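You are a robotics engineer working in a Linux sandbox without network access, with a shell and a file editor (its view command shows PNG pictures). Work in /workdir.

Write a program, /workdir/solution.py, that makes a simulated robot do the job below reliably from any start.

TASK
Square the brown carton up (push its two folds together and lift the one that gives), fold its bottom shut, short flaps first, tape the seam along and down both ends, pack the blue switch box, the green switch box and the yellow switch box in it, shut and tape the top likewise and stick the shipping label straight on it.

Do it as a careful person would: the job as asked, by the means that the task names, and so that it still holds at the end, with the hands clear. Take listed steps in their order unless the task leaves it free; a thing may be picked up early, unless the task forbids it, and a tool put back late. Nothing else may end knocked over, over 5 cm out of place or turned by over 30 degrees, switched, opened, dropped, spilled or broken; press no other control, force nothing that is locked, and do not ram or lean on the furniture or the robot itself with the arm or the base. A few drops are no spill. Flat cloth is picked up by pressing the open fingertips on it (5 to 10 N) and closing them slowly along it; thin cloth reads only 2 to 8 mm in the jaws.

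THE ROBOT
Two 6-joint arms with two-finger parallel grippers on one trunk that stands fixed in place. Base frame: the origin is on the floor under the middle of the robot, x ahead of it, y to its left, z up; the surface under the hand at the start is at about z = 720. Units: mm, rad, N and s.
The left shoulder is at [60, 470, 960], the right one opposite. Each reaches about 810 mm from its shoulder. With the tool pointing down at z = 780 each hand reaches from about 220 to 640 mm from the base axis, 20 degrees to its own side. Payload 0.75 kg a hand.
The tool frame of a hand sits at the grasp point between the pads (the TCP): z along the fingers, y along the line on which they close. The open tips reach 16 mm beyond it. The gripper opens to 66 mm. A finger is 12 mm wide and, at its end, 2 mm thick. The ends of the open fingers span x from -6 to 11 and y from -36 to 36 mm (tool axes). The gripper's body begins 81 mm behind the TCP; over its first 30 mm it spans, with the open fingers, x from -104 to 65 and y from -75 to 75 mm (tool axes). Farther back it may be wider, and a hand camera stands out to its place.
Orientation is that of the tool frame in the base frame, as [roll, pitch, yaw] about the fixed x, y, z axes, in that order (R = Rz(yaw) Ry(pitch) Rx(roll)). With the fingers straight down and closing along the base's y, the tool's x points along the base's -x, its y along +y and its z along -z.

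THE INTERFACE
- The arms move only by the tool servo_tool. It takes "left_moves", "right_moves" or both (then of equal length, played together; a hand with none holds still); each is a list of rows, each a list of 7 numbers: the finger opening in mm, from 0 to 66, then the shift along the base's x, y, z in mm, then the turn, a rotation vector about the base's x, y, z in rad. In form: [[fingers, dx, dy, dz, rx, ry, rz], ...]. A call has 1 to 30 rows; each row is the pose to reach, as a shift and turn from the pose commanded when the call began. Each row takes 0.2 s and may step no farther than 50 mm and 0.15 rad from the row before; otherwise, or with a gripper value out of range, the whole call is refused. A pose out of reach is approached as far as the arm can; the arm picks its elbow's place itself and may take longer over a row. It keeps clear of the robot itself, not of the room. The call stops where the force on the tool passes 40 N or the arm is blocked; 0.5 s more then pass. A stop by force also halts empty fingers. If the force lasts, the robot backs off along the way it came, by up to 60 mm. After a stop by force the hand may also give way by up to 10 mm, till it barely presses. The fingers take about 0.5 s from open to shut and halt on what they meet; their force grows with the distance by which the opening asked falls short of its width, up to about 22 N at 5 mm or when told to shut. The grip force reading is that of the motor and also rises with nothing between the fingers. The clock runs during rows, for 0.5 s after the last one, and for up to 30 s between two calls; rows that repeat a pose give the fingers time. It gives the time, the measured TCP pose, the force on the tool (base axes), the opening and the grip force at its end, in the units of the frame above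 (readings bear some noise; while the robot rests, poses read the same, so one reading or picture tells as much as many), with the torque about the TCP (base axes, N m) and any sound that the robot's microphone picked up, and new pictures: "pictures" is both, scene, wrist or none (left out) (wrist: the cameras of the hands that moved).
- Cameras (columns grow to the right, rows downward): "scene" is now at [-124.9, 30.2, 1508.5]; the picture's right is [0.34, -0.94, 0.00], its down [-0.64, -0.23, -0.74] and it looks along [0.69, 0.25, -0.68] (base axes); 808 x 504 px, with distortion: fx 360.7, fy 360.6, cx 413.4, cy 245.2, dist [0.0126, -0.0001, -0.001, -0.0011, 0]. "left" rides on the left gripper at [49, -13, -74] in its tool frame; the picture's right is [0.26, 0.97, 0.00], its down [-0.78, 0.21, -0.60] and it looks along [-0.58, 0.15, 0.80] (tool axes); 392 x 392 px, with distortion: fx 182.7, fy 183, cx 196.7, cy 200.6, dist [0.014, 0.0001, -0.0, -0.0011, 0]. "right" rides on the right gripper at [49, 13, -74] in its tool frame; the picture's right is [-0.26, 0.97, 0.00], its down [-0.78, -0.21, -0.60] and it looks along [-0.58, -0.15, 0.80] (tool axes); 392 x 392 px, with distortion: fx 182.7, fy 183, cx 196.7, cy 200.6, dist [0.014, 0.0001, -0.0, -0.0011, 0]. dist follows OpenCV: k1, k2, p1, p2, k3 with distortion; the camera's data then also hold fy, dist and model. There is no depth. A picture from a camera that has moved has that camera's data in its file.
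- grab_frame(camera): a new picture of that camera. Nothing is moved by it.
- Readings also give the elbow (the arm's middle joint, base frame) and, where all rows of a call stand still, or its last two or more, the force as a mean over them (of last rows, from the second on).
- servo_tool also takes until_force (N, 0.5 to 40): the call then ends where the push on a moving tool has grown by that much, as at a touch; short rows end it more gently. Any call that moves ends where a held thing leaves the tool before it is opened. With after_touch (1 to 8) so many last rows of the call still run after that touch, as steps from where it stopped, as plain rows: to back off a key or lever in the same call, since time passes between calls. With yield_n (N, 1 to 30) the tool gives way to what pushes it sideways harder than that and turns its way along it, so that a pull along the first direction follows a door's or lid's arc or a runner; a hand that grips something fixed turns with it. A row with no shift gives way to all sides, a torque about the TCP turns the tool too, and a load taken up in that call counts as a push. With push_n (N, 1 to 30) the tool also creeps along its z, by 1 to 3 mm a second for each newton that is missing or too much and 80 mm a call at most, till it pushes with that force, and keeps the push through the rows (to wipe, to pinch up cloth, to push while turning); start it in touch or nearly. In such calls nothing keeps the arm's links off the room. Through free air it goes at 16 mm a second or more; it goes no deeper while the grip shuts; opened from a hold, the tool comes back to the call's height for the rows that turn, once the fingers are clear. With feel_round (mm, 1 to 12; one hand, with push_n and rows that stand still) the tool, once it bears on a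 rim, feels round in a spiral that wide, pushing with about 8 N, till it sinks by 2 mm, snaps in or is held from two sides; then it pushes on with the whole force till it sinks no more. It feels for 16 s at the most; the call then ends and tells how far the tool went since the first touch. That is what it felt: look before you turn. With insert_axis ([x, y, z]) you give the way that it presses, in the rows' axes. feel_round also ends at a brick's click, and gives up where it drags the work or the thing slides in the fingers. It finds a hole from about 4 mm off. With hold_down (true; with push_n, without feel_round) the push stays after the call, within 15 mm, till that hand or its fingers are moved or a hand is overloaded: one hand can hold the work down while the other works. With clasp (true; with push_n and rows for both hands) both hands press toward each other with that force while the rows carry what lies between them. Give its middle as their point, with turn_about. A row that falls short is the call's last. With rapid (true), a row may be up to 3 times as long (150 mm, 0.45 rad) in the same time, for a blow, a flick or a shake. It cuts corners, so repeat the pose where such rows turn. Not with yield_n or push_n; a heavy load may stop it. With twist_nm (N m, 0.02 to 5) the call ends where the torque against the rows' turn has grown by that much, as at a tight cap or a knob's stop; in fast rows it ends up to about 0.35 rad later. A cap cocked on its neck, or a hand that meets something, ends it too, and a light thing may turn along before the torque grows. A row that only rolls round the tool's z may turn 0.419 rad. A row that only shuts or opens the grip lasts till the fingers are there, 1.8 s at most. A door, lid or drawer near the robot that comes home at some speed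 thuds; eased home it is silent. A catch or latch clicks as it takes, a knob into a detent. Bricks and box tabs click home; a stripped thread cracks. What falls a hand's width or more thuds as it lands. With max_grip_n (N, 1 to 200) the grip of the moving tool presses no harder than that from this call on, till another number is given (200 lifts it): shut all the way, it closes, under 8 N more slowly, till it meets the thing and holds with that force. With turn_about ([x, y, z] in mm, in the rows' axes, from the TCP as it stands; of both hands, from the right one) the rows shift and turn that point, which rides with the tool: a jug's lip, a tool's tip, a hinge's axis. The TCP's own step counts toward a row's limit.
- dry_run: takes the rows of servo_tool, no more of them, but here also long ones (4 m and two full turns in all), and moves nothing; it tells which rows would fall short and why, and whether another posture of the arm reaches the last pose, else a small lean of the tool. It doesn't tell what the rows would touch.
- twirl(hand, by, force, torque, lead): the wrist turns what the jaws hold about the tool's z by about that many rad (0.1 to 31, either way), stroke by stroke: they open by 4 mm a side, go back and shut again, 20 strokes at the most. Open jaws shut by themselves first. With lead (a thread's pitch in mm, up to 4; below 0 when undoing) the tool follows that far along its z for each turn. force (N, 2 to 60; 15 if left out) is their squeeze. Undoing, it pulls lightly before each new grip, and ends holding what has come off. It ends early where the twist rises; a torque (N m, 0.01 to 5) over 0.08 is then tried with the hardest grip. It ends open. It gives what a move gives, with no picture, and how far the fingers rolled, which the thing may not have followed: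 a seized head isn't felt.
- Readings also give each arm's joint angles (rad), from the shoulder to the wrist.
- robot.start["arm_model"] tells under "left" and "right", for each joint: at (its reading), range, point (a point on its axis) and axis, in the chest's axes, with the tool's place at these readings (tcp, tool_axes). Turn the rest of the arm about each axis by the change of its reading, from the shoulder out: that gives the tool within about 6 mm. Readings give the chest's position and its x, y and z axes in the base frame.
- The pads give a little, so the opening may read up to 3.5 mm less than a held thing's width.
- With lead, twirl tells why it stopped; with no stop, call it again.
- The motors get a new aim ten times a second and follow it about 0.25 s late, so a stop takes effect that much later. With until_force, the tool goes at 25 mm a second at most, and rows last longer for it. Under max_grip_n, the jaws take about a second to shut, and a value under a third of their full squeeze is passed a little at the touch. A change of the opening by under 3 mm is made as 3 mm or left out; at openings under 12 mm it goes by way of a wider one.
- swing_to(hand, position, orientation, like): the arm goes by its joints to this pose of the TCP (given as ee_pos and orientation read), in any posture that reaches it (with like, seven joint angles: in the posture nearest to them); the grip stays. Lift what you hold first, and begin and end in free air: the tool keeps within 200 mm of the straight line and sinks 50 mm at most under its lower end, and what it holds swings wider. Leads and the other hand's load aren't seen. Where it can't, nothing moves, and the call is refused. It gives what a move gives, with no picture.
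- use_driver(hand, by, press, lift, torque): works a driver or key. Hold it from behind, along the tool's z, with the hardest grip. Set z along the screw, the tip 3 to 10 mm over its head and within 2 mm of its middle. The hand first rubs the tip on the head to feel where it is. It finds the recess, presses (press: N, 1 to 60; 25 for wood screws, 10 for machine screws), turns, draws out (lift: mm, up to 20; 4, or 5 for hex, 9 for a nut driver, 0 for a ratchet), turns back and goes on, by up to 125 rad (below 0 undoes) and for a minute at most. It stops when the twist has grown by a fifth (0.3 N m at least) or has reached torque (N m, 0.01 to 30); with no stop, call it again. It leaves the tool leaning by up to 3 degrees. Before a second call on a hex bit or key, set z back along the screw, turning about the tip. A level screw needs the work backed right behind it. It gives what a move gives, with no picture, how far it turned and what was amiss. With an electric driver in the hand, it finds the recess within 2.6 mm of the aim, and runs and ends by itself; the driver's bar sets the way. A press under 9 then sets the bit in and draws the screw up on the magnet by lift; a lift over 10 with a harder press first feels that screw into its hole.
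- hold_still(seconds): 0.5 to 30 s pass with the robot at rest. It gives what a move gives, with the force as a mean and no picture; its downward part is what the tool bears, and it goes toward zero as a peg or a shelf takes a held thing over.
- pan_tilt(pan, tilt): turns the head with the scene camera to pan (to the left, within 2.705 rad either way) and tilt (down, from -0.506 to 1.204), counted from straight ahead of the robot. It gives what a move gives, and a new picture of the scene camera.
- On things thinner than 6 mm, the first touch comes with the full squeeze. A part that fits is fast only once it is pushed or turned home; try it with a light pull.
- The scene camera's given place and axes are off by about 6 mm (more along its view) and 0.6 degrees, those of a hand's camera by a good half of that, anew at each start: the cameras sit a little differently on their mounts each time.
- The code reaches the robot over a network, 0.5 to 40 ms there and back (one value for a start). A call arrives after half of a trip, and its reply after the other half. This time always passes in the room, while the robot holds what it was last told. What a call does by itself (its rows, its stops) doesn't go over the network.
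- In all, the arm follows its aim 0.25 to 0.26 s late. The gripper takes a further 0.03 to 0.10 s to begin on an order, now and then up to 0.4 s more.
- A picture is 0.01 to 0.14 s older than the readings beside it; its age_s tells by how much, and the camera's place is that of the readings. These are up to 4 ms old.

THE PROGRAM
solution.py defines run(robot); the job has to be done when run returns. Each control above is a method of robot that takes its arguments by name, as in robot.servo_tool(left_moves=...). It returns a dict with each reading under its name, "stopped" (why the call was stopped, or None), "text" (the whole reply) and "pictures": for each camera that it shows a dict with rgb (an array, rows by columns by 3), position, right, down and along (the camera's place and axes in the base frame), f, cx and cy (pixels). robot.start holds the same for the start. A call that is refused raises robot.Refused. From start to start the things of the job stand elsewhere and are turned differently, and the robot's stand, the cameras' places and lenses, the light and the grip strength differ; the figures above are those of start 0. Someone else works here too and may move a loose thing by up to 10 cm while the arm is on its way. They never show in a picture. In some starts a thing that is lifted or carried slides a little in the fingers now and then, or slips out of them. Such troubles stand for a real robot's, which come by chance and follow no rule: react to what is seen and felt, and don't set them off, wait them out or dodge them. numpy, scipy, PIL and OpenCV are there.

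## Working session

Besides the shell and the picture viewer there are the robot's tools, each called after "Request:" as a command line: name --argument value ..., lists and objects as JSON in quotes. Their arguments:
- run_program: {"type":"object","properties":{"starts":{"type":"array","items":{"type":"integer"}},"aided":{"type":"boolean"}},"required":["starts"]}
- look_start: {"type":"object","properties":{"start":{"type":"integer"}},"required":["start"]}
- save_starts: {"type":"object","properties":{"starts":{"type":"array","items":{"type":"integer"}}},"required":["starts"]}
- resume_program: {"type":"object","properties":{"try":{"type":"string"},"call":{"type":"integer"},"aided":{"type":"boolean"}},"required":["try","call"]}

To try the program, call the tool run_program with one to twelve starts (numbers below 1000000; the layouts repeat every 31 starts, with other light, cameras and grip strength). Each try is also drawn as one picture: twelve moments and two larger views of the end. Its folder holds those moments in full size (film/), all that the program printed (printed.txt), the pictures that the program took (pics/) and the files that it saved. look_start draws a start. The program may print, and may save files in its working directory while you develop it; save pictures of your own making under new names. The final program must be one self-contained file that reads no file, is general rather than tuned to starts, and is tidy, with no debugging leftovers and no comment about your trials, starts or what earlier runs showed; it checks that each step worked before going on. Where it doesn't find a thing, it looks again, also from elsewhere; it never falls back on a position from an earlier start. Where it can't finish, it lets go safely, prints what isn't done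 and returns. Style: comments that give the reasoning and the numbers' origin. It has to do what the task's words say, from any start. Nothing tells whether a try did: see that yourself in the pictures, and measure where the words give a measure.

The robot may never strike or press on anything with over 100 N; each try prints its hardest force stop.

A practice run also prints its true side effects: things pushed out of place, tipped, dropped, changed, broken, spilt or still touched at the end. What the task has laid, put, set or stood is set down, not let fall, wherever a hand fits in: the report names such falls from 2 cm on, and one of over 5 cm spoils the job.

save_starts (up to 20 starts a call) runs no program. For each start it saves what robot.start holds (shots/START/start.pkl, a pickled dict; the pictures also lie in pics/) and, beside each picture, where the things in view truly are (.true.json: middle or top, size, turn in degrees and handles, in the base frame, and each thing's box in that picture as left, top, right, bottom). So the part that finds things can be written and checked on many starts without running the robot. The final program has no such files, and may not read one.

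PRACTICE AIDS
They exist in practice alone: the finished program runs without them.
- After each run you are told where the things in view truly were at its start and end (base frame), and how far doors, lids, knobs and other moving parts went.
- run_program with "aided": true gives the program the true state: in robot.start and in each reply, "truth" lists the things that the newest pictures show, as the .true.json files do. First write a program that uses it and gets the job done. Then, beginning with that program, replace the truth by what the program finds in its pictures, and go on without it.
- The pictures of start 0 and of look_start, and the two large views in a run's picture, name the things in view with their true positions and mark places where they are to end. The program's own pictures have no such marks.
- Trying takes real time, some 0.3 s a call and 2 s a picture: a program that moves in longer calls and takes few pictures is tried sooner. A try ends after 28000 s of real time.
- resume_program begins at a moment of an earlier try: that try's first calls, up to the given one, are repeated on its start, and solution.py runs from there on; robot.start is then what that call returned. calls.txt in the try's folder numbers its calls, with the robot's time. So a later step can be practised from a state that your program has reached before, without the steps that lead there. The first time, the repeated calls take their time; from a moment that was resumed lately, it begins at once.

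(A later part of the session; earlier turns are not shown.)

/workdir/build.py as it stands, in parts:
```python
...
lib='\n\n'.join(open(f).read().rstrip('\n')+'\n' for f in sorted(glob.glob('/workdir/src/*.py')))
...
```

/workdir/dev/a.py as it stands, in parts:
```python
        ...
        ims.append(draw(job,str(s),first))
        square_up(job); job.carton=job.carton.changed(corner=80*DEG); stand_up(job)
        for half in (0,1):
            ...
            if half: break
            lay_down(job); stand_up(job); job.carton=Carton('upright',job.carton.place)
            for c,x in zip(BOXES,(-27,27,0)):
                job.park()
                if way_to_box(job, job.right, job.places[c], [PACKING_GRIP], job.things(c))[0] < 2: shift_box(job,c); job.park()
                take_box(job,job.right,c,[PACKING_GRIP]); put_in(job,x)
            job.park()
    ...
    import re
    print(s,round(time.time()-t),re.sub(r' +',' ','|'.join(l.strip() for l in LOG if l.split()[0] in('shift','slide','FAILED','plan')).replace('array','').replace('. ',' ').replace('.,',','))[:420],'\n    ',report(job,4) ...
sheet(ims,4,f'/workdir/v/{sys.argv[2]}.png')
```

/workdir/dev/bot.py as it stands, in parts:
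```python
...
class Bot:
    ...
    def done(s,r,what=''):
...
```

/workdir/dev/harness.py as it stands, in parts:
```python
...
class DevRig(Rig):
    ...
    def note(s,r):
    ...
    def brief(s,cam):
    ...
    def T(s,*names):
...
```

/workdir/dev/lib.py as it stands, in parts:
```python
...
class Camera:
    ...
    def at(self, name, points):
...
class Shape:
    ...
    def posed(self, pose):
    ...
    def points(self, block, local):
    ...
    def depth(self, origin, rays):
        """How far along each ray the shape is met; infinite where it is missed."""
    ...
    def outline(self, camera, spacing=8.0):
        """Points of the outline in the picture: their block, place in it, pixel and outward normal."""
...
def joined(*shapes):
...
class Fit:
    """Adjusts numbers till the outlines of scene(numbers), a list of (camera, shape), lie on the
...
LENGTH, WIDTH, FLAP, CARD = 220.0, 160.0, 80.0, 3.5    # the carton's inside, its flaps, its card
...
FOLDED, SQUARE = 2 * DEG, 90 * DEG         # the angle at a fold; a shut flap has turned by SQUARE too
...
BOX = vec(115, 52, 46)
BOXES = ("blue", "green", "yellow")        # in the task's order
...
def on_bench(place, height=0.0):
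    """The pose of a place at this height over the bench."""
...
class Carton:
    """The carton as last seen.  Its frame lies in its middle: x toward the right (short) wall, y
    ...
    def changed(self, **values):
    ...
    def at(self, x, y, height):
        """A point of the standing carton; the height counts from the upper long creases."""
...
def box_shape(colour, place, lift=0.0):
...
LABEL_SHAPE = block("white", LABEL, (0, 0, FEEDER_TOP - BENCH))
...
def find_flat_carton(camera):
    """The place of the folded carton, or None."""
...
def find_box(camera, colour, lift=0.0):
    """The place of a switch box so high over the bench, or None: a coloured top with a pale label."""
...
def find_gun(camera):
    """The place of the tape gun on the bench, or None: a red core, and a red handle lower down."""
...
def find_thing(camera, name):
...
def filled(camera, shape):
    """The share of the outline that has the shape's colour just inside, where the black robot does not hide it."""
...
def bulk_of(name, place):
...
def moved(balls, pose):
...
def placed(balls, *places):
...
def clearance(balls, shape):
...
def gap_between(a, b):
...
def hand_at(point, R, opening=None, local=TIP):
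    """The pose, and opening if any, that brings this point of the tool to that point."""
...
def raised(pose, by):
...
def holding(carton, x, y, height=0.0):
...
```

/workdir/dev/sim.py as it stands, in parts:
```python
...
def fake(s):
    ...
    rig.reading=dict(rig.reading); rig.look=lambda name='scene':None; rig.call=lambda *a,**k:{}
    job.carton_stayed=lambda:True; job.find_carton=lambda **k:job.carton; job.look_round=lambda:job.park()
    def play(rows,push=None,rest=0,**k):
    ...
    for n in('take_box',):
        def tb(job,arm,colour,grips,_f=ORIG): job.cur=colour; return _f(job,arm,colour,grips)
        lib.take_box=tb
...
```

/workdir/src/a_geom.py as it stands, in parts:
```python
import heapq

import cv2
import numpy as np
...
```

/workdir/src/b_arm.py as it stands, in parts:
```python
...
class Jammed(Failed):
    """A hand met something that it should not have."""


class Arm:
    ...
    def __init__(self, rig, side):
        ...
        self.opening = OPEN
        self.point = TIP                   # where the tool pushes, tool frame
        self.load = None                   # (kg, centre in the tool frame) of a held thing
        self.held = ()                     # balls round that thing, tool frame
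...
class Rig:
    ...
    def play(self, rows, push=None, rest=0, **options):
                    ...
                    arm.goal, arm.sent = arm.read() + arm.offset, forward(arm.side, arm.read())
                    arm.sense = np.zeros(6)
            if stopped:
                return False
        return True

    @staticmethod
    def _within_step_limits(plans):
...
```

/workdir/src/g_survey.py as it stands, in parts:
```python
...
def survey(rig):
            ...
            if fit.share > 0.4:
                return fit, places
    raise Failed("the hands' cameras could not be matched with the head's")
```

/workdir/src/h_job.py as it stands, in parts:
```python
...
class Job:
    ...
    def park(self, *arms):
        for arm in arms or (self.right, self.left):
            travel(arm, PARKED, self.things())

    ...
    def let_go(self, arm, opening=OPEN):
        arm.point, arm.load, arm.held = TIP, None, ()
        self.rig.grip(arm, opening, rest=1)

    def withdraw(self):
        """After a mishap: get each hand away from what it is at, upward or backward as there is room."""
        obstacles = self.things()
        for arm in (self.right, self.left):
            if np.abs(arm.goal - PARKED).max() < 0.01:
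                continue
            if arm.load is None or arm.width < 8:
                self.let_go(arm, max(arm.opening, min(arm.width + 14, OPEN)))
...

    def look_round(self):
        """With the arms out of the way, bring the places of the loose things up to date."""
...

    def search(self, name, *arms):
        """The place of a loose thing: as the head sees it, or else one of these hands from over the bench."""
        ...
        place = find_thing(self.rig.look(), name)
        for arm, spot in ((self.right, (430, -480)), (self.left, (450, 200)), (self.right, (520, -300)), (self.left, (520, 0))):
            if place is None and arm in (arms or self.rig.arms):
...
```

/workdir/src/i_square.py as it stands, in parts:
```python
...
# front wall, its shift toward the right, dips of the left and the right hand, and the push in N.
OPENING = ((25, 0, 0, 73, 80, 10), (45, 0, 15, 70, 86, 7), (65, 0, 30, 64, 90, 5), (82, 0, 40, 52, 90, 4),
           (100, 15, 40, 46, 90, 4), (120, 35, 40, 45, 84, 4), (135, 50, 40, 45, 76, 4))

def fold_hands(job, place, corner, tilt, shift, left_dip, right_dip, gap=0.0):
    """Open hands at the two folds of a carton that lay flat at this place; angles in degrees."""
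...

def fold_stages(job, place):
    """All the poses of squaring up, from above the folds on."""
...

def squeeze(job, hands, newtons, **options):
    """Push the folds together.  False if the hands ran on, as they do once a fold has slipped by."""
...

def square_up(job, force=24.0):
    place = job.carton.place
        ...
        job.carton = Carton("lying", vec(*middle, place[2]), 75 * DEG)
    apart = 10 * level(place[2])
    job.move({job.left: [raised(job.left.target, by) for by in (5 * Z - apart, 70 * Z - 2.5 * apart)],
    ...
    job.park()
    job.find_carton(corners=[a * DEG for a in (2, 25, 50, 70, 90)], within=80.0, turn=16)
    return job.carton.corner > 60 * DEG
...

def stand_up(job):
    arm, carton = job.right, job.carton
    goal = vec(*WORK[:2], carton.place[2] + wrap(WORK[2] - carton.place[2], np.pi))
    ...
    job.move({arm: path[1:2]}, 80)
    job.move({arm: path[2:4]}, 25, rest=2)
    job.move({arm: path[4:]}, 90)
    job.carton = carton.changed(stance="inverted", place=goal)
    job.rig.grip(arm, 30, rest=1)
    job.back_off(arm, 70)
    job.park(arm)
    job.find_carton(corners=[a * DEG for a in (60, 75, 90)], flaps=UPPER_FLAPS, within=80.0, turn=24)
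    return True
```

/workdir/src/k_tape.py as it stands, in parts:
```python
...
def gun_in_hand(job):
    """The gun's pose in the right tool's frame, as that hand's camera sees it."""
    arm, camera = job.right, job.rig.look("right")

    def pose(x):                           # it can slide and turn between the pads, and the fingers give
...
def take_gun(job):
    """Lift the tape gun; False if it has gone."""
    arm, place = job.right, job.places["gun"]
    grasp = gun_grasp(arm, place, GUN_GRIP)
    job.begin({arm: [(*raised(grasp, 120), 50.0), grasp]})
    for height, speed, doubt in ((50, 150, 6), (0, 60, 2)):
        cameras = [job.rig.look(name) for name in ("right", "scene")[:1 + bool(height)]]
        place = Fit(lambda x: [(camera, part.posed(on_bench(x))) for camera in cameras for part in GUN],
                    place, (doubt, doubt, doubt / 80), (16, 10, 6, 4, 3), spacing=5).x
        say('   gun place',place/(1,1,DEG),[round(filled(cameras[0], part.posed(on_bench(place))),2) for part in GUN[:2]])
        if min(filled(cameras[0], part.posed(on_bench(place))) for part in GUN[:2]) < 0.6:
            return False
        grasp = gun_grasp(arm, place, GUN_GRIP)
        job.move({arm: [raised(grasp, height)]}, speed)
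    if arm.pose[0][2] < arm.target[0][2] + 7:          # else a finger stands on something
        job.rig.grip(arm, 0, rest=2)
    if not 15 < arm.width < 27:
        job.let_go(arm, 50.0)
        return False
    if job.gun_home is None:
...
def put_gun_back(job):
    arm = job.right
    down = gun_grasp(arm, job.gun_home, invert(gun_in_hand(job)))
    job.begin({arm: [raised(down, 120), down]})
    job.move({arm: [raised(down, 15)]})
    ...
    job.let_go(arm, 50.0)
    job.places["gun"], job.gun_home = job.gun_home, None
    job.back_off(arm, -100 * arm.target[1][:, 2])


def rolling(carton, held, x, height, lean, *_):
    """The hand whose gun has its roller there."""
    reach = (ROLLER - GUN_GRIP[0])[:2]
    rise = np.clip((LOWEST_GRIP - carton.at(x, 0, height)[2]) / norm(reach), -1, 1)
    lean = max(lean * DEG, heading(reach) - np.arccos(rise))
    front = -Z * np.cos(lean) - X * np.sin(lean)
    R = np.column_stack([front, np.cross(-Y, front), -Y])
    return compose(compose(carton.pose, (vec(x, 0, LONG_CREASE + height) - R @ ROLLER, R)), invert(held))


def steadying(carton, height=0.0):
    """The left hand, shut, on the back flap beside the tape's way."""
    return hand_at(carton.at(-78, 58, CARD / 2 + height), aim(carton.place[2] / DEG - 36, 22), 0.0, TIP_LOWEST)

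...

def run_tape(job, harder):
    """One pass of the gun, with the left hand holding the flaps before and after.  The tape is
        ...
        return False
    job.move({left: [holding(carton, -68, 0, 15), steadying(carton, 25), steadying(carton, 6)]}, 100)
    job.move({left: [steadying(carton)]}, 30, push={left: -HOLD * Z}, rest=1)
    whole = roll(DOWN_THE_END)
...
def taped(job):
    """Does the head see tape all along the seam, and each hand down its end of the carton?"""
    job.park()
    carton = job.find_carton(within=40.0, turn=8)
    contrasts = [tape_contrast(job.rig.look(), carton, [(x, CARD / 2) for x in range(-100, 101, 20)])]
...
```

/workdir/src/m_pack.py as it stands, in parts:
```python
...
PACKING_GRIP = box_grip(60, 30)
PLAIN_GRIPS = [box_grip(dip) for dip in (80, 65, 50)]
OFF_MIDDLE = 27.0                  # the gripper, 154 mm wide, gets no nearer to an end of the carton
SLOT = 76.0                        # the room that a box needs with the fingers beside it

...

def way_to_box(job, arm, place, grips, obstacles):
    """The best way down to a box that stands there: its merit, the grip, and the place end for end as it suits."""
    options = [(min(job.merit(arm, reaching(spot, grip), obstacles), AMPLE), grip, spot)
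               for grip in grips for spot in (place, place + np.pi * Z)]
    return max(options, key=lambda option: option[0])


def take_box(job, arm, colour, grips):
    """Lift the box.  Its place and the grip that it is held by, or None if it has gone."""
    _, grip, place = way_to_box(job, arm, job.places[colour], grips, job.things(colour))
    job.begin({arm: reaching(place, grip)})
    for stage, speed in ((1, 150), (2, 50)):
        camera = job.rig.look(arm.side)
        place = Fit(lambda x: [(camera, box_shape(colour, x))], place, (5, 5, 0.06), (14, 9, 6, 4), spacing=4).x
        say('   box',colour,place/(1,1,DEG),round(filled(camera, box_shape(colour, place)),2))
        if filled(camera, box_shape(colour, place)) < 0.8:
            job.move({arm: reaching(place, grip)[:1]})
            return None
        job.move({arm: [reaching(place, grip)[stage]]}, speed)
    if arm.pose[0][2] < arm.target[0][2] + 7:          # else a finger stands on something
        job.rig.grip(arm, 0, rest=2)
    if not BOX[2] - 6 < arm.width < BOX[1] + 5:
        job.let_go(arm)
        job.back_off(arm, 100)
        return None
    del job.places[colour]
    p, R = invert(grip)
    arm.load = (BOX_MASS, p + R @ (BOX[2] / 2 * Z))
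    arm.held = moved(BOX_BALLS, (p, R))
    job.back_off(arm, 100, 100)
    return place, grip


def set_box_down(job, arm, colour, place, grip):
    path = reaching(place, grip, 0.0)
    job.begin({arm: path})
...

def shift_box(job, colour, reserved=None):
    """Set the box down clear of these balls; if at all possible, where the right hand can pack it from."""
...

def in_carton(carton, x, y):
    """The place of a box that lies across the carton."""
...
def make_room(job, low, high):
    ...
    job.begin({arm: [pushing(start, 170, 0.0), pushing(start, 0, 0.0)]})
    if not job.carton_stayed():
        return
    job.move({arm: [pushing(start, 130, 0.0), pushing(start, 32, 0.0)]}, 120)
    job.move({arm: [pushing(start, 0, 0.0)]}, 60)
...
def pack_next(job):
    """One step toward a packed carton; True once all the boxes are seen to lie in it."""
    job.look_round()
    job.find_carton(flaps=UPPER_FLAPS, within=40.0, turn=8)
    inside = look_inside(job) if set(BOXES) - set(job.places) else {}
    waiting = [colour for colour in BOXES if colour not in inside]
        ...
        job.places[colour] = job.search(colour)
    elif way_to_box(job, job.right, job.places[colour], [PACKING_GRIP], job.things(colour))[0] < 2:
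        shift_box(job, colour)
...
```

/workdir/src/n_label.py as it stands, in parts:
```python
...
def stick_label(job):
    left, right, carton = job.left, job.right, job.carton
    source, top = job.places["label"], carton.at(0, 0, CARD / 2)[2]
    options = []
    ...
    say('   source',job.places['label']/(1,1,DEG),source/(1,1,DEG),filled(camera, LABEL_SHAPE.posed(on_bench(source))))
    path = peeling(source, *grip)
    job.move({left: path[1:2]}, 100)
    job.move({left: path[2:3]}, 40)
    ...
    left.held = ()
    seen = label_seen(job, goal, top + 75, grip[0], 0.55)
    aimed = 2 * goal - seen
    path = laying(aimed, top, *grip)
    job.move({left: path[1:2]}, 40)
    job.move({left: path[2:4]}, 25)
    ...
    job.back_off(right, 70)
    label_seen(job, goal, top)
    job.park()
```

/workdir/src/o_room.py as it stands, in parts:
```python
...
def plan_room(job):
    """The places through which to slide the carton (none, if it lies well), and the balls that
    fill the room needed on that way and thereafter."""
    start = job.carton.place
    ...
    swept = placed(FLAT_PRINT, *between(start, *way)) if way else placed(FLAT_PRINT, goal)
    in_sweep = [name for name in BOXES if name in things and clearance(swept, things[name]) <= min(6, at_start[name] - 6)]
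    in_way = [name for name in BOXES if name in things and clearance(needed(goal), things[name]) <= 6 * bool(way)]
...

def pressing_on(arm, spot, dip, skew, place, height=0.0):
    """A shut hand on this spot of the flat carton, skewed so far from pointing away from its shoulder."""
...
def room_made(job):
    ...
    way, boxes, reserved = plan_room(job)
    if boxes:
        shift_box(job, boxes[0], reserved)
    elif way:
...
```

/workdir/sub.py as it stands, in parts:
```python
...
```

```bash
cd /workdir && python3 - <<'E'
from sub import *
# --- a lost load ends the move
sub('b_arm.py','''                    arm.sense = np.zeros(6)
            if stopped:''','''                    arm.sense = np.zeros(6)
            for arm in self.arms:
                if arm.load and arm.width < 8:
                    arm.unload()
                    raise Jammed(f"the {arm.side} hand has lost what it held")
            if stopped:''')
sub('b_arm.py','''        self.point = TIP                   # where the tool pushes, tool frame
''','''        self.unload()

    def unload(self):
        self.point = TIP                   # where the tool pushes, tool frame
''')
sub('b_arm.py','"""A hand met something that it should not have."""','"""A hand met something that it should not have, or lost what it held."""')
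sub('h_job.py','        arm.point, arm.load, arm.held = TIP, None, ()\n','        arm.unload()\n')
sub('h_job.py','def withdraw(self):','def withdraw(self, *arms):')
sub('h_job.py','''        for arm in (self.right, self.left):
            if np.abs''','''        for arm in arms or (self.right, self.left):
            if np.abs''')
sub('h_job.py','if arm.load is None or arm.width < 8:','if not arm.load:')
cut('h_job.py','    def look_round','    def search','''    def look_round(self, *arms):
        """With the arms out of the way, bring the places of the loose things up to date."""
        self.park(*arms)
        camera, carton = self.rig.look(), self.carton.shape()

        def hidden(name, place):           # partly behind the carton, a thing seems to lie elsewhere
            shape = bulk_of(name, place)
            return (carton.depth(camera.p, shape.points(*shape.outline(camera, 25)[:2]) - camera.p) < 1).mean() > 0.15

        for name, known in self.places.items():
            place = find_thing(camera, name)
            if place is not None and not (hidden(name, known) and hidden(name, place)):
                self.places[name] = place
        return camera

''')
sub('h_job.py','((self.right, (430, -480)), (self.left, (450, 200)), (self.right, (520, -300)), (self.left, (520, 0)))',
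 '((self.right, (450, -480)), (self.left, (450, 170)), (self.right, (620, -280)), (self.left, (580, 0)))')
# --- boxes
sub('m_pack.py','PLAIN_GRIPS = [box_grip(dip) for dip in (80, 65, 50)]','PLAIN_GRIPS = [box_grip(dip) for dip in (80, 65, 50)] + [box_grip(65, ahead) for ahead in (-36, 30)]')
cut('m_pack.py','def way_to_box','def set_box_down','''def way_to_box(job, arm, place, grips, obstacles):
    """The best way down to a box that stands there: its merit, the grip, and the place end for end as it
    suits.  The fingers count as closed on it, as their slanted backs just nudge a close neighbour aside."""
    options = [(min(job.merit(arm, reaching(spot, grip, BOX[1]), obstacles), AMPLE), grip, spot)
               for grip in grips for spot in (place, place + np.pi * Z)]
    return max(options, key=lambda option: option[0])


def take_box(job, arm, colour, grip):
    """Lift the box; its place, or None if it has gone."""
    place = way_to_box(job, arm, job.places[colour], [grip], job.things(colour))[2]
    job.begin({arm: reaching(place, grip)})
    for stage, speed in ((1, 150), (2, 50)):
        camera = job.rig.look(arm.side)
        place = Fit(lambda x: [(camera, box_shape(colour, x))], place, (5, 5, 0.06), (14, 9, 6, 4), spacing=4).x
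        say('   box',colour,place/(1,1,DEG),round(filled(camera, box_shape(colour, place)),2))
        if filled(camera, box_shape(colour, place)) < 0.8:
            break
        job.move({arm: [reaching(place, grip)[stage]]}, speed)
    else:
        if arm.pose[0][2] < arm.target[0][2] + 7:      # else a finger stands on something
            job.rig.grip(arm, 0, rest=2)
    if not BOX[2] - 6 < arm.width < BOX[1] + 5:
        job.let_go(arm)
        job.move({arm: reaching(place, grip)[:1]})
        job.note(colour, find_box(job.rig.look(arm.side), colour))
        return None
    del job.places[colour]
    p, R = invert(grip)
    arm.load, arm.held = (BOX_MASS, p + R @ (BOX[2] / 2 * Z)), moved(BOX_BALLS, (p, R))
    job.back_off(arm, 100, 100)
    return place


''')
sub('h_job.py','    def look_round','''    def note(self, name, place):
        """A thing was not where it was thought to be, but here; None if that is not known."""
        self.places.pop(name, None)
        if place is not None:
            self.places[name] = place

    def look_round''')
cut('m_pack.py','def shift_box','def in_carton','''def place_for_box(job, colour, reserved):
    """An arm, its grip, and a place to which it can bring the box, clear of the reserved balls; or
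    None.  Best is one from which the right hand can pack it, else one that the left can come back to."""
    standing = Carton("upright", WORK).shape()
    now, later, others = job.things(colour), joined(job.things(colour, "carton"), standing), joined(*job.shapes(colour), standing)
    holds = sorted(((way_to_box(job, arm, job.places[colour], [grip], now)[0], arm, grip)
                    for grip in PLAIN_GRIPS for arm in (job.right, job.left)), key=lambda hold: -hold[0])
    holds = [hold[1:] for hold in holds if hold[0] > min(holds[0][0] - 2, 3)]
    # The bench's near edge and its sides may lie close, but what stands on it shows how far it goes.
    across = np.concatenate([shape.centres[:, 1] + s * np.abs(shape.axes[:, 1]).sum(1) for shape in job.shapes() for s in (1, -1)])
    spots = []
    for x, y in sorted(((x, y) for x in range(320, 680, 20) for y in range(-600, 400, 20)), key=lambda s: norm(s - RELAY)):
        for turn in (0, -30, 30, -60, 60, 90):
            spot = vec(x, y, heading(vec(x, y) - shoulder("right")[:2]) + turn * DEG)
            balls = placed(BOX_BALLS, spot)
            if across.min() + 26 < balls[:, 1].min() and balls[:, 1].max() < across.max() - 26:
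                spots.append((min(clearance(balls, others), *(gap_between(balls, zone) + 6 for zone in reserved)), spot))
    for need, direct in ((AMPLE - 1, True), (3, True), (3, False))[:2 + len(reserved)]:
        for spot in (spot for room, spot in spots if room > need):
            if not direct or way_to_box(job, job.right, spot, [PACKING_GRIP], later)[0] > need:
                for arm, grip in holds:
                    merit, _, place = way_to_box(job, arm, spot, [grip], now if direct else joined(now, later))
                    if merit > need and (direct or arm is job.left):
                        return arm, grip, place
    return None


def shift_box(job, colour, *reserved):
    """Set the box down in a better place; False if there is none."""
    plan = place_for_box(job, colour, reserved)
    say('   shift',colour,job.places[colour]/(1,1,DEG),plan and (plan[0].side,plan[2]/(1,1,DEG)))
    if plan:
        arm, grip, place = plan
        carry_box(job, arm, colour, grip, lambda: set_box_down(job, arm, colour, place, grip))
    return bool(plan)


def carry_box(job, arm, colour, grip, deliver):
    """Take the box and deliver it; if that goes wrong, it goes back where it stood."""
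    source = take_box(job, arm, colour, grip)
    try:
        if source is not None:
            deliver()
    except Failed:
        job.withdraw(arm)
        if arm.load:
            set_box_down(job, arm, colour, source, grip)


''')
sub('m_pack.py','SLOT = 76.0 ','RELAY = vec(350, 20)               # where both hands get at a box with ease\nSLOT = 76.0 ')
cut('m_pack.py','    elif way_to_box(job, job.right, job.places[colour], [PACKING',None,'''    elif way_to_box(job, job.right, job.places[colour], [PACKING_GRIP], job.things(colour))[0] > 2:
        carry_box(job, job.right, colour, PACKING_GRIP, lambda: put_in(job, x))
    elif not shift_box(job, colour):
        raise Failed(f"the {colour} box is out of reach")
    return False
''')
sub('m_pack.py','    job.rig.look("right")\n    if not job.carton_stayed','    if not job.carton_stayed')
cut('o_room.py','    in_sweep =','def pressing_on','''    boxes = {name: clearance(swept, things[name]) <= min(6, at_start[name] - 6) for name in BOXES if name in things}
    boxes = {name: on_way for name, on_way in boxes.items() if on_way or clearance(needed(goal), things[name]) <= 6 * bool(way)}
    return way, boxes, np.vstack([swept, needed(goal), placed(OPEN_PRINT, WORK, LYING)])


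''')
sub('o_room.py','''(none, if it lies well), and the balls that
    fill the room needed on that way and thereafter."""''','''(none, if it lies well); the boxes that have to go,
    each with whether it blocks that slide; and balls that fill all the room that is needed."""''')
cut('o_room.py','    if boxes:\n        shift',None,'''    if not any(shift_box(job, colour, reserved) for colour in boxes):
        if any(boxes.values()) or (boxes and not way):
            raise Failed("there is no room for the boxes")
        if way:
            slide(job, way)
    return not (boxes or way)
''')
# --- squaring
cut('i_square.py','OPENING = (','def fold_hands','''OPENING = ((25, 0, 0, 73, 80, 10), (45, 0, 15, 70, 86, 7), (65, 0, 35, 64, 90, 5), (82, 0, 55, 52, 90, 4),
           (100, 15, 65, 46, 90, 4), (120, 35, 70, 45, 84, 4), (135, 50, 70, 45, 76, 4))
EASING = ((115, 26, 70, 44, 84), (100, 8, 70, 43, 88), (92, 0, 70, 43, 88))


''')
cut('i_square.py','def fold_stages','def squeeze','''def fold_stages(job, place, corner=0.0):
    """All the poses of squaring up, from above the folds on."""
    dips = [np.interp(corner, [0] + [s[0] for s in OPENING], [73] + [s[n] for s in OPENING]) for n in (3, 4)]
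    beside = fold_hands(job, place, corner, 0, 0, *dips, gap=10)
    return [{arm: raised(pose, 70) for arm, pose in beside.items()}, beside] \\
        + [fold_hands(job, place, *stage[:5]) for stage in OPENING + EASING if stage[0] > corner]


''')
cut('i_square.py','def square_up','    apart = 10','''def square_up(job, force):
    """True if the carton now stands open.  An earlier try may have left it part of the way."""
    corner = job.carton.corner / DEG if job.carton.corner > 8 * DEG else 0.0
    place = job.carton.place + WIDTH / 2 * (1 - np.cos(corner * DEG)) * level(job.carton.place[2])
    stages = fold_stages(job, place, corner)
    job.begin(together(*stages))
    if not job.carton_stayed():
        return False
    job.left.point = job.right.point = TIP_LEADING
    job.move(together(stages[1]), 80)
    # The right fold is the one that gives: lifted a little, the folded walls part under the push.
    flat, lifted = (fold_hands(job, place, angle, 0, 0, 73, 73) for angle in (corner, max(corner, 10)))
    parting = ((flat, 4), (flat, 13), (lifted, 13), (lifted, (13 + force) / 2), (lifted, force)) if corner < 20 else ()
    held = all(squeeze(job, hands, newtons, rest=1) for hands, newtons in parting) \\
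        and all(squeeze(job, fold_hands(job, place, *stage[:5]), stage[5]) for stage in OPENING if stage[0] > corner)
    if held:
        job.rig.call("hold_still", seconds=15)     # card creeps while it is held
        for stage in EASING:
            squeeze(job, fold_hands(job, place, *stage), 2)
        job.carton = Carton("lying", place + level(place[2]) * (EASING[-1][2] - WIDTH / 2 * (1 - np.cos(80 * DEG))), 80 * DEG)
''')
cut('i_square.py','    job.move({arm: path[2:4]}, 25, rest=2)',None,'''    job.move({arm: path[2:4]}, 25, rest=2)
    say('   pinch',arm.width)
    job.move({arm: path[4:]}, 90)
    say('   pinch',arm.width)
    job.carton = carton.changed(stance=stance, place=goal)
    job.rig.grip(arm, 30, rest=1)
    job.back_off(arm, 70)
''')
sub('i_square.py','def stand_up(job):\n','def stand_up(job, stance):\n')
sub('i_square.py','''    if not job.carton_stayed():
        return False
    job.move({arm: path[1:2]}, 80)''','''    if not job.carton_stayed():
        return
    job.move({arm: path[1:2]}, 80)''')
sub('l_turn.py','        return False\n','        return\n')
cut('l_turn.py','    job.park()\n',None,'')
# --- taping
cut('k_tape.py','def steadying','def run_tape','''def steadying(carton, skew, height=0.0):
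    """The left hand, shut, on the back flap beside the tape's way; skewed out of the gun's way."""
    return hand_at(carton.at(-88, 60, CARD / 2 + height), aim(carton.place[2] / DEG - skew, 25), 0.0, TIP_LOWEST)


def hold_down(job):
    """Press the left hand on the flaps again, unless it is still there."""
    path = [holding(job.carton, -95, 0, 50), holding(job.carton, -68, 0, 6), holding(job.carton, -68, 0)]
    if norm(job.left.target[0] - path[-1][0]) > 15:
        job.begin({job.left: path})
        job.move({job.left: path[1:2]}, 120)
        job.move({job.left: path[2:]}, 30, push={job.left: -HOLD * Z}, rest=1)


''')
sub('k_tape.py','''    job.move({left: [holding(carton, -68, 0, 15), steadying(carton, 25), steadying(carton, 6)]}, 100)
    job.move({left: [steadying(carton)]}''','''    skew = next((skew for skew in (36, 33, 30, 27) if left.plan([left.target, steadying(carton, skew)])[1] > 0.02), 24)
    job.move({left: [holding(carton, -68, 0, 15), steadying(carton, skew, 25), steadying(carton, skew, 6)]}, 100)
    job.move({left: [steadying(carton, skew)]}''')
sub('k_tape.py','''            return False
        grasp = gun_grasp(arm, place, GUN_GRIP)
        job.move({arm: [raised(grasp, height)]}, speed)
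    if arm.pose[0][2] < arm.target[0][2] + 7:          # else a finger stands on something
        job.rig.grip(arm, 0, rest=2)
    if not 15 < arm.width < 27:
        job.let_go(arm, 50.0)
        return False''','''            break
        grasp = gun_grasp(arm, place, GUN_GRIP)
        job.move({arm: [raised(grasp, height)]}, speed)
    else:
        if arm.pose[0][2] < arm.target[0][2] + 7:      # else a finger stands on something
            job.rig.grip(arm, 0, rest=2)
    if not 15 < arm.width < 27:
        job.let_go(arm, 50.0)
        job.move({arm: [raised(grasp, 120)]})
        job.note("gun", find_gun(job.rig.look("right")))
        return False''')
sub('k_tape.py','''    arm, place = job.right, job.places["gun"]
''','''    arm = job.right
    place = job.places["gun"] = job.places["gun"] if "gun" in job.places else job.search("gun", arm)
''')
sub('k_tape.py','job.places["gun"], job.gun_home = job.gun_home, None','job.places["gun"] = job.gun_home')
sub('k_tape.py','''    job.back_off(arm, -100 * arm.target[1][:, 2])
''','''    job.back_off(arm, -100 * arm.target[1][:, 2])
    job.note("gun", find_gun(job.rig.look("right")))


def gun_returned(job):
    """One step toward having the gun where it was found; True once it is seen there."""
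    if job.right.load or ("gun" not in job.places or not gun_at_home(job)) and take_gun(job):
        put_gun_back(job)
    return "gun" in job.places and gun_at_home(job)


def gun_at_home(job):
    off = job.places["gun"] - job.gun_home
    say('   gun home',off[:2],wrap(off[2])/DEG)
    return norm(off[:2]) < 25 and abs(wrap(off[2])) < 15 * DEG
''')
# --- label
sub('n_label.py','''    seen = label_seen(job, goal, top + 75, grip[0], 0.55)
''','''    seen = label_seen(job, goal, top + 75, grip[0], 0.55)
    if seen is None:
        raise Jammed("the label is not in the hand")
''')
sub('n_label.py','''    path = peeling(source, *grip)
''','''    if filled(camera, LABEL_SHAPE.posed(on_bench(source))) < 0.7:
        return False
    path = peeling(source, *grip)
''')
cut('n_label.py','    label_seen(job, goal, top)\n',None,'''    seen = label_seen(job, goal, top)
    if seen is None or abs(wrap(seen[2] - goal[2])) > 10 * DEG:
        print("The label does not seem to lie straight on the carton.")
    return True
''')
sub('n_label.py','''    left, right, carton = job.left, job.right, job.carton
    source''','''    job.look_round()
    left, right, carton = job.left, job.right, job.find_carton(within=40.0, turn=8)
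    source''')
E
cat > src/p_run.py <<'E'
# ----------------------------------------------------------------------------------------------
# The job.  Each step begins with a look at how things stand, so it can be repeated till it is done.
# ----------------------------------------------------------------------------------------------
def repeat(job, step, tries, *arms):
    """Call the step till it tells that it is done.  After a mishap these arms, or both, withdraw."""
    trouble = "it did not work"
    for attempt in range(tries):
        try:
            if step(attempt):
                return
        except Failed as error:
            trouble = error
            say('   TROUBLE',error)
            job.withdraw(*arms)
    raise Failed(trouble)


def get_bearings(job):
    job.places = survey(job.rig)
    job.carton = Carton("lying", job.places.pop("carton"), FOLDED)
    for name in (*BOXES, "gun", "label"):
        if name not in job.places:
            job.places[name] = job.search(name)


def open_carton(job):
    forces = itertools.count(24, 3)        # N with which the folds are pushed together, more at each try

    def step(_):
        camera = job.look_round()
        if job.carton.corner < 8 * DEG:
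            place = find_flat_carton(camera)
            if place is None:
                raise Failed("the flat carton is not to be seen")
            job.carton = Carton("lying", place, FOLDED)
            if not room_made(job):
                return False
        else:
            job.find_carton(corners=CORNERS, within=80.0, turn=16)
        return square_up(job, min(next(forces), 32))

    repeat(job, step, 14)


def see_stance(job, *stances):
    """Look which of these stances the carton has; the one that it should have is tried first."""
    camera = job.look_round()
    for within, turn in ((60.0, 16), (220.0, 88)):
        for stance in sorted(stances, key=lambda s: s != job.carton.stance):
            guess = job.carton.changed(stance=stance)
            shut = max(guess.flaps) > SQUARE / 2           # taped flaps keep it square
            found = find_carton(camera, guess, None if shut else CORNERS[-3:], UPPER_FLAPS * (guess.flaps < SQUARE / 2), within, turn)
            if found:
                job.carton = found
                return stance
    raise Failed("the carton is not to be seen as it should be")


def set_up(job, stance):
    """Stand the lying carton up where it is to be worked on."""
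    def step(_):
        if see_stance(job, "lying", stance) == stance:
            return True
        stand_up(job, stance)

    repeat(job, step, 5)


def turn_over(job):
    def step(_):
        job.look_round()
        job.find_carton(within=40.0, turn=8)
        if job.carton.stance == "lying":
            return True
        lay_down(job)

    repeat(job, step, 4)
    set_up(job, "upright")


def shut_flaps(job):
    def step(_):
        job.look_round()
        job.find_carton(flaps=UPPER_FLAPS, within=40.0, turn=8)
        if fold_short_flaps(job):
            fold_long_flaps(job)
            return True

    repeat(job, step, 3)


def tape_seam(job):
    def one_pass(attempt):
        if not job.right.load:
            repeat(job, lambda _: take_gun(job), 4, job.right)
        hold_down(job)
        return run_tape(job, 1 + 0.1 * attempt)

    for _ in range(2):
        job.gun_home = None
        repeat(job, one_pass, 4, job.right)
        job.park(job.left)
        repeat(job, lambda _: gun_returned(job), 4)
        if taped(job):
            return
    print("The tape was heard to go on, but is not seen all along the seam.")


STEPS = (("finding the things", get_bearings),
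         ("squaring the carton up", open_carton),
         ("standing it bottom up", lambda job: set_up(job, "inverted")),
         ("folding the bottom shut", shut_flaps),
         ("taping the bottom", tape_seam),
         ("turning the carton over", turn_over),
         ("packing the boxes", lambda job: repeat(job, lambda _: pack_next(job), 24)),
         ("folding the top shut", shut_flaps),
         ("taping the top", tape_seam),
         ("sticking the label on", lambda job: repeat(job, lambda _: stick_label(job), 3)))


def leave_off(job):
    """Put down what is held and get the hands clear, as far as that can be done."""
    for action in (job.withdraw, lambda: job.right.load and put_gun_back(job), job.park):
        try:
            action()
        except (Failed, job.rig.robot.Refused) as error:
            print(f"While clearing away: {error}.")


def work(job, first=0):
    for number, (name, step) in list(enumerate(STEPS))[first:]:
        say('== STEP',number,name,'call',job.rig.n)
        try:
            step(job)
        except (Failed, job.rig.robot.Refused) as error:
            say('GAVE UP',error)
            print(f"Stopped, because {error}.  Not done: {', '.join(name for name, _ in STEPS[number:])}.")
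            if job.carton:
                leave_off(job)
            return
    job.park()
E
python3 - <<'E'
import sys; sys.path.insert(0,'/workdir')
from sub import *
sub('a_geom.py','import heapq\n','import heapq\nimport itertools\n')
sub('g_survey.py','return fit, places\n    raise','say("   survey",round(fit.share,2),fit.x[6:12]/DEG,fit.x[18:24]/DEG)\n                return places\n    raise')
sub('i_square.py','job.find_carton(corners=[a * DEG for a in (2, 25, 50, 70, 90)], within=80.0, turn=16)','job.find_carton(corners=CORNERS, within=80.0, turn=16)')
sub('i_square.py','def fold_hands','CORNERS = [angle * DEG for angle in (2, 25, 50, 70, 90)]       # to try in looking how far it has opened\n\n\ndef fold_hands')
sub('i_square.py','88))\n\n\nCORNERS','88))\nCORNERS')
E
cd /workdir; python3 - <<'E'
s=open('dev/sim.py').read()
s=s.replace("def tb(job,arm,colour,grips,_f=ORIG)","def tb(job,arm,colour,grips,_f=ORIG)").replace("job.look_round=lambda:job.park()","job.look_round=lambda:job.park(); lib.find_gun=lambda c:job.gun_home")
open('dev/sim.py','w').write(s)
s=open('dev/a.py').read()
s=s.replace("square_up(job); job.carton=job.carton.changed(corner=80*DEG); stand_up(job)","square_up(job,24); stand_up(job,'inverted'); job.park()")
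s=s.replace("lay_down(job); stand_up(job); job.carton=Carton('upright',job.carton.place)","lay_down(job); job.park(); stand_up(job,'upright')")
s=s.replace("[0] < 2: shift_box(job,c); job.park()","[0] <= 2: shift_box(job,c); job.park()").replace("take_box(job,job.right,c,[PACKING_GRIP])","lib.take_box(job,job.right,c,PACKING_GRIP)")
s=s.replace("('shift','slide','FAILED','plan')","('shift','FAILED','plan')").replace("re.sub(r' +',' ','|'","sum('slide' in l for l in LOG),re.sub(r'\\.\\d| (?= )|[(),\\']','','|'")
s=s.replace("report(job,4)","' '.join(x for x in report(job,2).split() if 'gun' not in x.split('.')[0] or 'furn' not in x)")
open('dev/a.py','w').write(s)
E
python3 build.py; (python3 dev/a.py 'range(0,16)' b > /tmp/o1 2>&1 & python3 dev/a.py 'range(16,31)' c > /tmp/o2 2>&1; wait); cat /tmp/o1 /tmp/o2 | sed 's/run_tape.[rl].arms:[-0-9]* *//g;s/run_tape.r.furn:-[0-4] *//' | grep -v '^ *$'
```

```text
Traceback (most recent call last):
  File "/workdir/dev/a.py", line 17, in <module>
    if way_to_box(job, job.right, job.places[c], [PACKING_GRIP], job.things(c))[0] <= 2: shift_box(job,c); job.park()
                                                                                         ~~~~~~~~~^^^^^^^
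  File "/workdir/dev/lib.py", line 1719, in shift_box
    plan = place_for_box(job, colour, reserved)
  File "/workdir/dev/lib.py", line 1706, in place_for_box
    spots.append((min(clearance(balls, others), *(gap_between(balls, zone) + 6 for zone in reserved)), spot))
                  ~~~^^^^^^^^^^^^^^^^^^^^^^^^^^^^^^^^^^^^^^^^^^^^^^^^^^^^^^^^^^^^^^^^^^^^^^^^^^^^^^^^
TypeError: 'float' object is not iterable
Traceback (most recent call last):
  File "/workdir/dev/a.py", line 17, in <module>
    if way_to_box(job, job.right, job.places[c], [PACKING_GRIP], job.things(c))[0] <= 2: shift_box(job,c); job.park()
                                                                                         ~~~~~~~~~^^^^^^^
  File "/workdir/dev/lib.py", line 1719, in shift_box
    plan = place_for_box(job, colour, reserved)
  File "/workdir/dev/lib.py", line 1706, in place_for_box
    spots.append((min(clearance(balls, others), *(gap_between(balls, zone) + 6 for zone in reserved)), spot))
                  ~~~^^^^^^^^^^^^^^^^^^^^^^^^^^^^^^^^^^^^^^^^^^^^^^^^^^^^^^^^^^^^^^^^^^^^^^^^^^^^^^^^
TypeError: 'float' object is not iterable
```

```bash
cd /workdir && python3 - <<'E'
from sub import *
sub('m_pack.py','min(clearance(balls, others), *(gap_between(balls, zone) + 6 for zone in reserved))','min([clearance(balls, others)] + [gap_between(balls, zone) + 6 for zone in reserved])')
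E
cat > simall.sh <<'E'
cd /workdir; python3 build.py; (python3 dev/a.py "${1:-range(0,16)}" b > /tmp/o1 2>&1 & python3 dev/a.py "${2:-range(16,31)}" c > /tmp/o2 2>&1; wait); cat /tmp/o1 /tmp/o2 | sed 's/run_tape.[rl].arms:[-0-9]* *//g;s/run_tape.r.furn:-[0-4] *//;s/shift //g' | grep -v '^ *$'
E
bash simall.sh
```

```text
0 25 1 blue [423 65 2.] right [ 640 -200 55.]|green [ 389 148 -177.] left [340  20  240]|yellow [ 426 221 -176.] left [340  20  60]|plan 10 1 0 90 
1 22 1 blue [446 123 10.] left [340  20  60]|green [434 207 2.] left [340  20  60]|yellow [428 296 9.] left [340  20  60]|plan 10 1 0 90 
2 24 1 blue [403 21 11.] right [ 640 -200 55.]|green [429 101 -1.] left [340  20  60]|yellow [419 177 177.] left [340  20  60]|plan 10 1 0 90 
     take_box.l.yellow:0
3 29 1 blue [373 -35 2.] right [ 640 -200 55.]|yellow [345 143 27.] left [340  20  60]|plan 10 1 0 90 
4 33 1 blue [444 58 1.] left [320  140  66]|green [434 129 -2.] left [340  20  240]|yellow [482 228 32.] left [340  20  60]|plan 10 1 0 90 
     take_box.l.green:-2 
5 37 2 blue [323 -37 -6.] right [ 640 -200 55.]|yellow [353 150 -1.] left [340  20  60]|plan 10 1 0 90 
6 26 1 blue [402 -39 19.] right [ 640 -200 55.]|green [370 60 -14.] left [340  20  60]|yellow [413 147 6.] left [340  20  60]|plan 10 1 0 -90 
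7 31 2 blue [406 -22 -1.] right [ 620 -320 75.]|yellow [376 149 -6.] left [340  20  60]|plan 95 1 -15 -90 
8 25 1 blue [373 15 2.] right [ 640 -200 55.]|green [379 101 -1.] left [340  20  60]|yellow [380 194 -8.] left [340  20  60]|plan 10 1 0 90 
9 24 1 blue [373 15 2.] right [ 640 -200 55.]|green [379 101 -1.] left [340  20  60]|yellow [373 187 1.] left [340  20  60]|plan 10 1 0 90 
10 37 1 blue [438 64 -3.] left [320  120  66]|green [454 155 -8.] left [340  20  60]|yellow [438 232 -1.] left [340  20  60]|plan 10 1 0 90 
11 30 2 blue [439 13 10.] right [ 640  -280  48]|green [345 145 -9.] left [340  20  60]|yellow [458 154 -88.] left [340  20  60]|plan 10 1 0 90 
12 34 1 blue [366 -22 16.] right [ 320  -440  -23]|green [403 72 4.] right [ 620  -420  35]|yellow [ 325 186 -175.] left [340  20  60]|plan 10 1 0 90 
13 26 1 blue [480 36 113.] left [340  0  29]|green [356 96 177.] left [340  20  60]|yellow [423 187 1.] left [340  20  60]|plan 10 1 0 90 
14 31 1 blue [314 74 -4.] right [ 620  -300  76]|green [379 151 -1.] left [340  20  60]|yellow [ 394 234 -165.] left [340  20  60]|plan 10 1 0 90 
15 25 1 blue [373 65 2.] right [ 640 -200 55.]|green [379 151 -1.] left [340  20  60]|yellow [373 237 1.] left [340  20  60]|plan 10 1 0 90 
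16 28 2 blue [486 12 1.] right [ 320  -360  82]|green [350 60 -18.] left [340  20  60]|yellow [ 526 195 -178.] left [340  20  60]|plan 10 1 0 90 
17 25 1 blue [373 15 2.] right [ 640 -200 55.]|green [517 201 -1.] left [360  20  28]|yellow [ 350 122 -140.] left [340  20  60]|plan 10 1 0 90 
     take_box.l.label:1
18 19 1 green [500 53 150.] left [340  20  60]|yellow [406 181 14.] left [340  20  60]|plan 95 1 -15 90 
19 35 2 blue [342 -35 3.] right [ 640 -200 55.]|green [335 62 -1.] right [340  20  60]|yellow [402 139 8.] left [340  20  60]|plan 10 1 0 90 
20 27 1 blue [418 128 167.] left [340  20  60]|green [504 242 90.] left [340  20  60]|yellow [330 297 4.] left [340  20  60]|plan 10 1 0 90 
21 28 1 blue [443 74 1.] left [340  20  60]|green [421 199 106.] left [340  20  60]|yellow [329 232 87.] left [340  20  60]|plan 10 1 0 90 
22 20 0 blue [287 55 -92.] left [340  20  60]|green [397 218 -6.] left [340  20  60]|yellow [416 320 11.] left [340  20  60]|plan 10 1 0 90 
     take_box.l.furn:1
23 48 4 blue [352 13 -3.] right [ 640  -380  -51]|green [360 105 4.] left [340  20  60]|yellow [329 194 9.] left [340  20  60]|plan 10 1 0 90 
     lay_down.l.furn:-0
24 28 1 blue [373 -35 2.] right [ 640 -200 55.]|green [379 51 -1.] left [340  20  30]|yellow [340 120 2.] left [340  20  60]|plan 10 1 0 90 
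     take_box.l.yellow:-5
25 23 1 blue [ 409 110 -174.] left [340  20  60]|green [377 215 3.] left [340  20  240]|yellow [ 419 296 -177.] left [340  20  60]|plan 10 1 0 90 
26 27 1 blue [385 123 2.] left [500  140  -5]|blue [500 140 -5] left [340  20  240]|green [330 205 0.] left [340  20  60]|yellow [469 224 -20.] left [340  20  60]|plan 95 1 -15 90 
27 29 1 blue [ 376 0 -171.] right [ 640 -200 55.]|green [452 116 156.] left [340  20  30]|yellow [315 151 -92.] left [340  20  60]|plan 10 1 0 90 
28 27 1 blue [381 8 3.] right [ 640 -200 55.]|green [293 126 77.] left [340  20  60]|yellow [433 181 12.] left [340  20  60]|plan 10 1 0 90 
     lay_down.l.furn:-0
29 40 2 blue [383 28 -2.] right [ 640  -340  42]|green [392 104 0.] left [340  20  60]|yellow [375 195 1.] left [340  20  60]|plan 10 1 0 90 
     take_box.r.green:1 
30 32 1 blue [381 121 -1.] left [340  20  240]|green [350 199 179.] left [340  20  60]|yellow [372 292 9.] left [340  20  60]|plan 10 1 0 90 
```

```bash
cd /workdir && cat > dev/full.py <<'E'
SPY=()
def main(rig,job):
    work(job,FIRST); rig.look(); rig.T('label','blue','green','yellow','gun')
FIRST=0
E
python3 build.py dev/full.py; cat > brief.sh <<'E'
#!/bin/bash
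# brief.sh RUN : the gist of each log
for d in /workdir/runs/$1*; do echo "--- $(basename $d)"; grep -E "${G:-STEP|TROUBLE|GAVE|survey|room|slide|shift|pinch|tape |home|inside|label \[|calls|line [0-9]|Error|heard.*(thud|crack)|tight}" $d/log.txt | sed 's/array//g;s/  */ /g;s/== STEP \([0-9]\).* call/S\1@/' | cut -c1-${W:-110} | tr '\n' '|' | cut -c1-${C:-2500}; echo; done
E
chmod +x brief.sh
```

```text
(no output)
```

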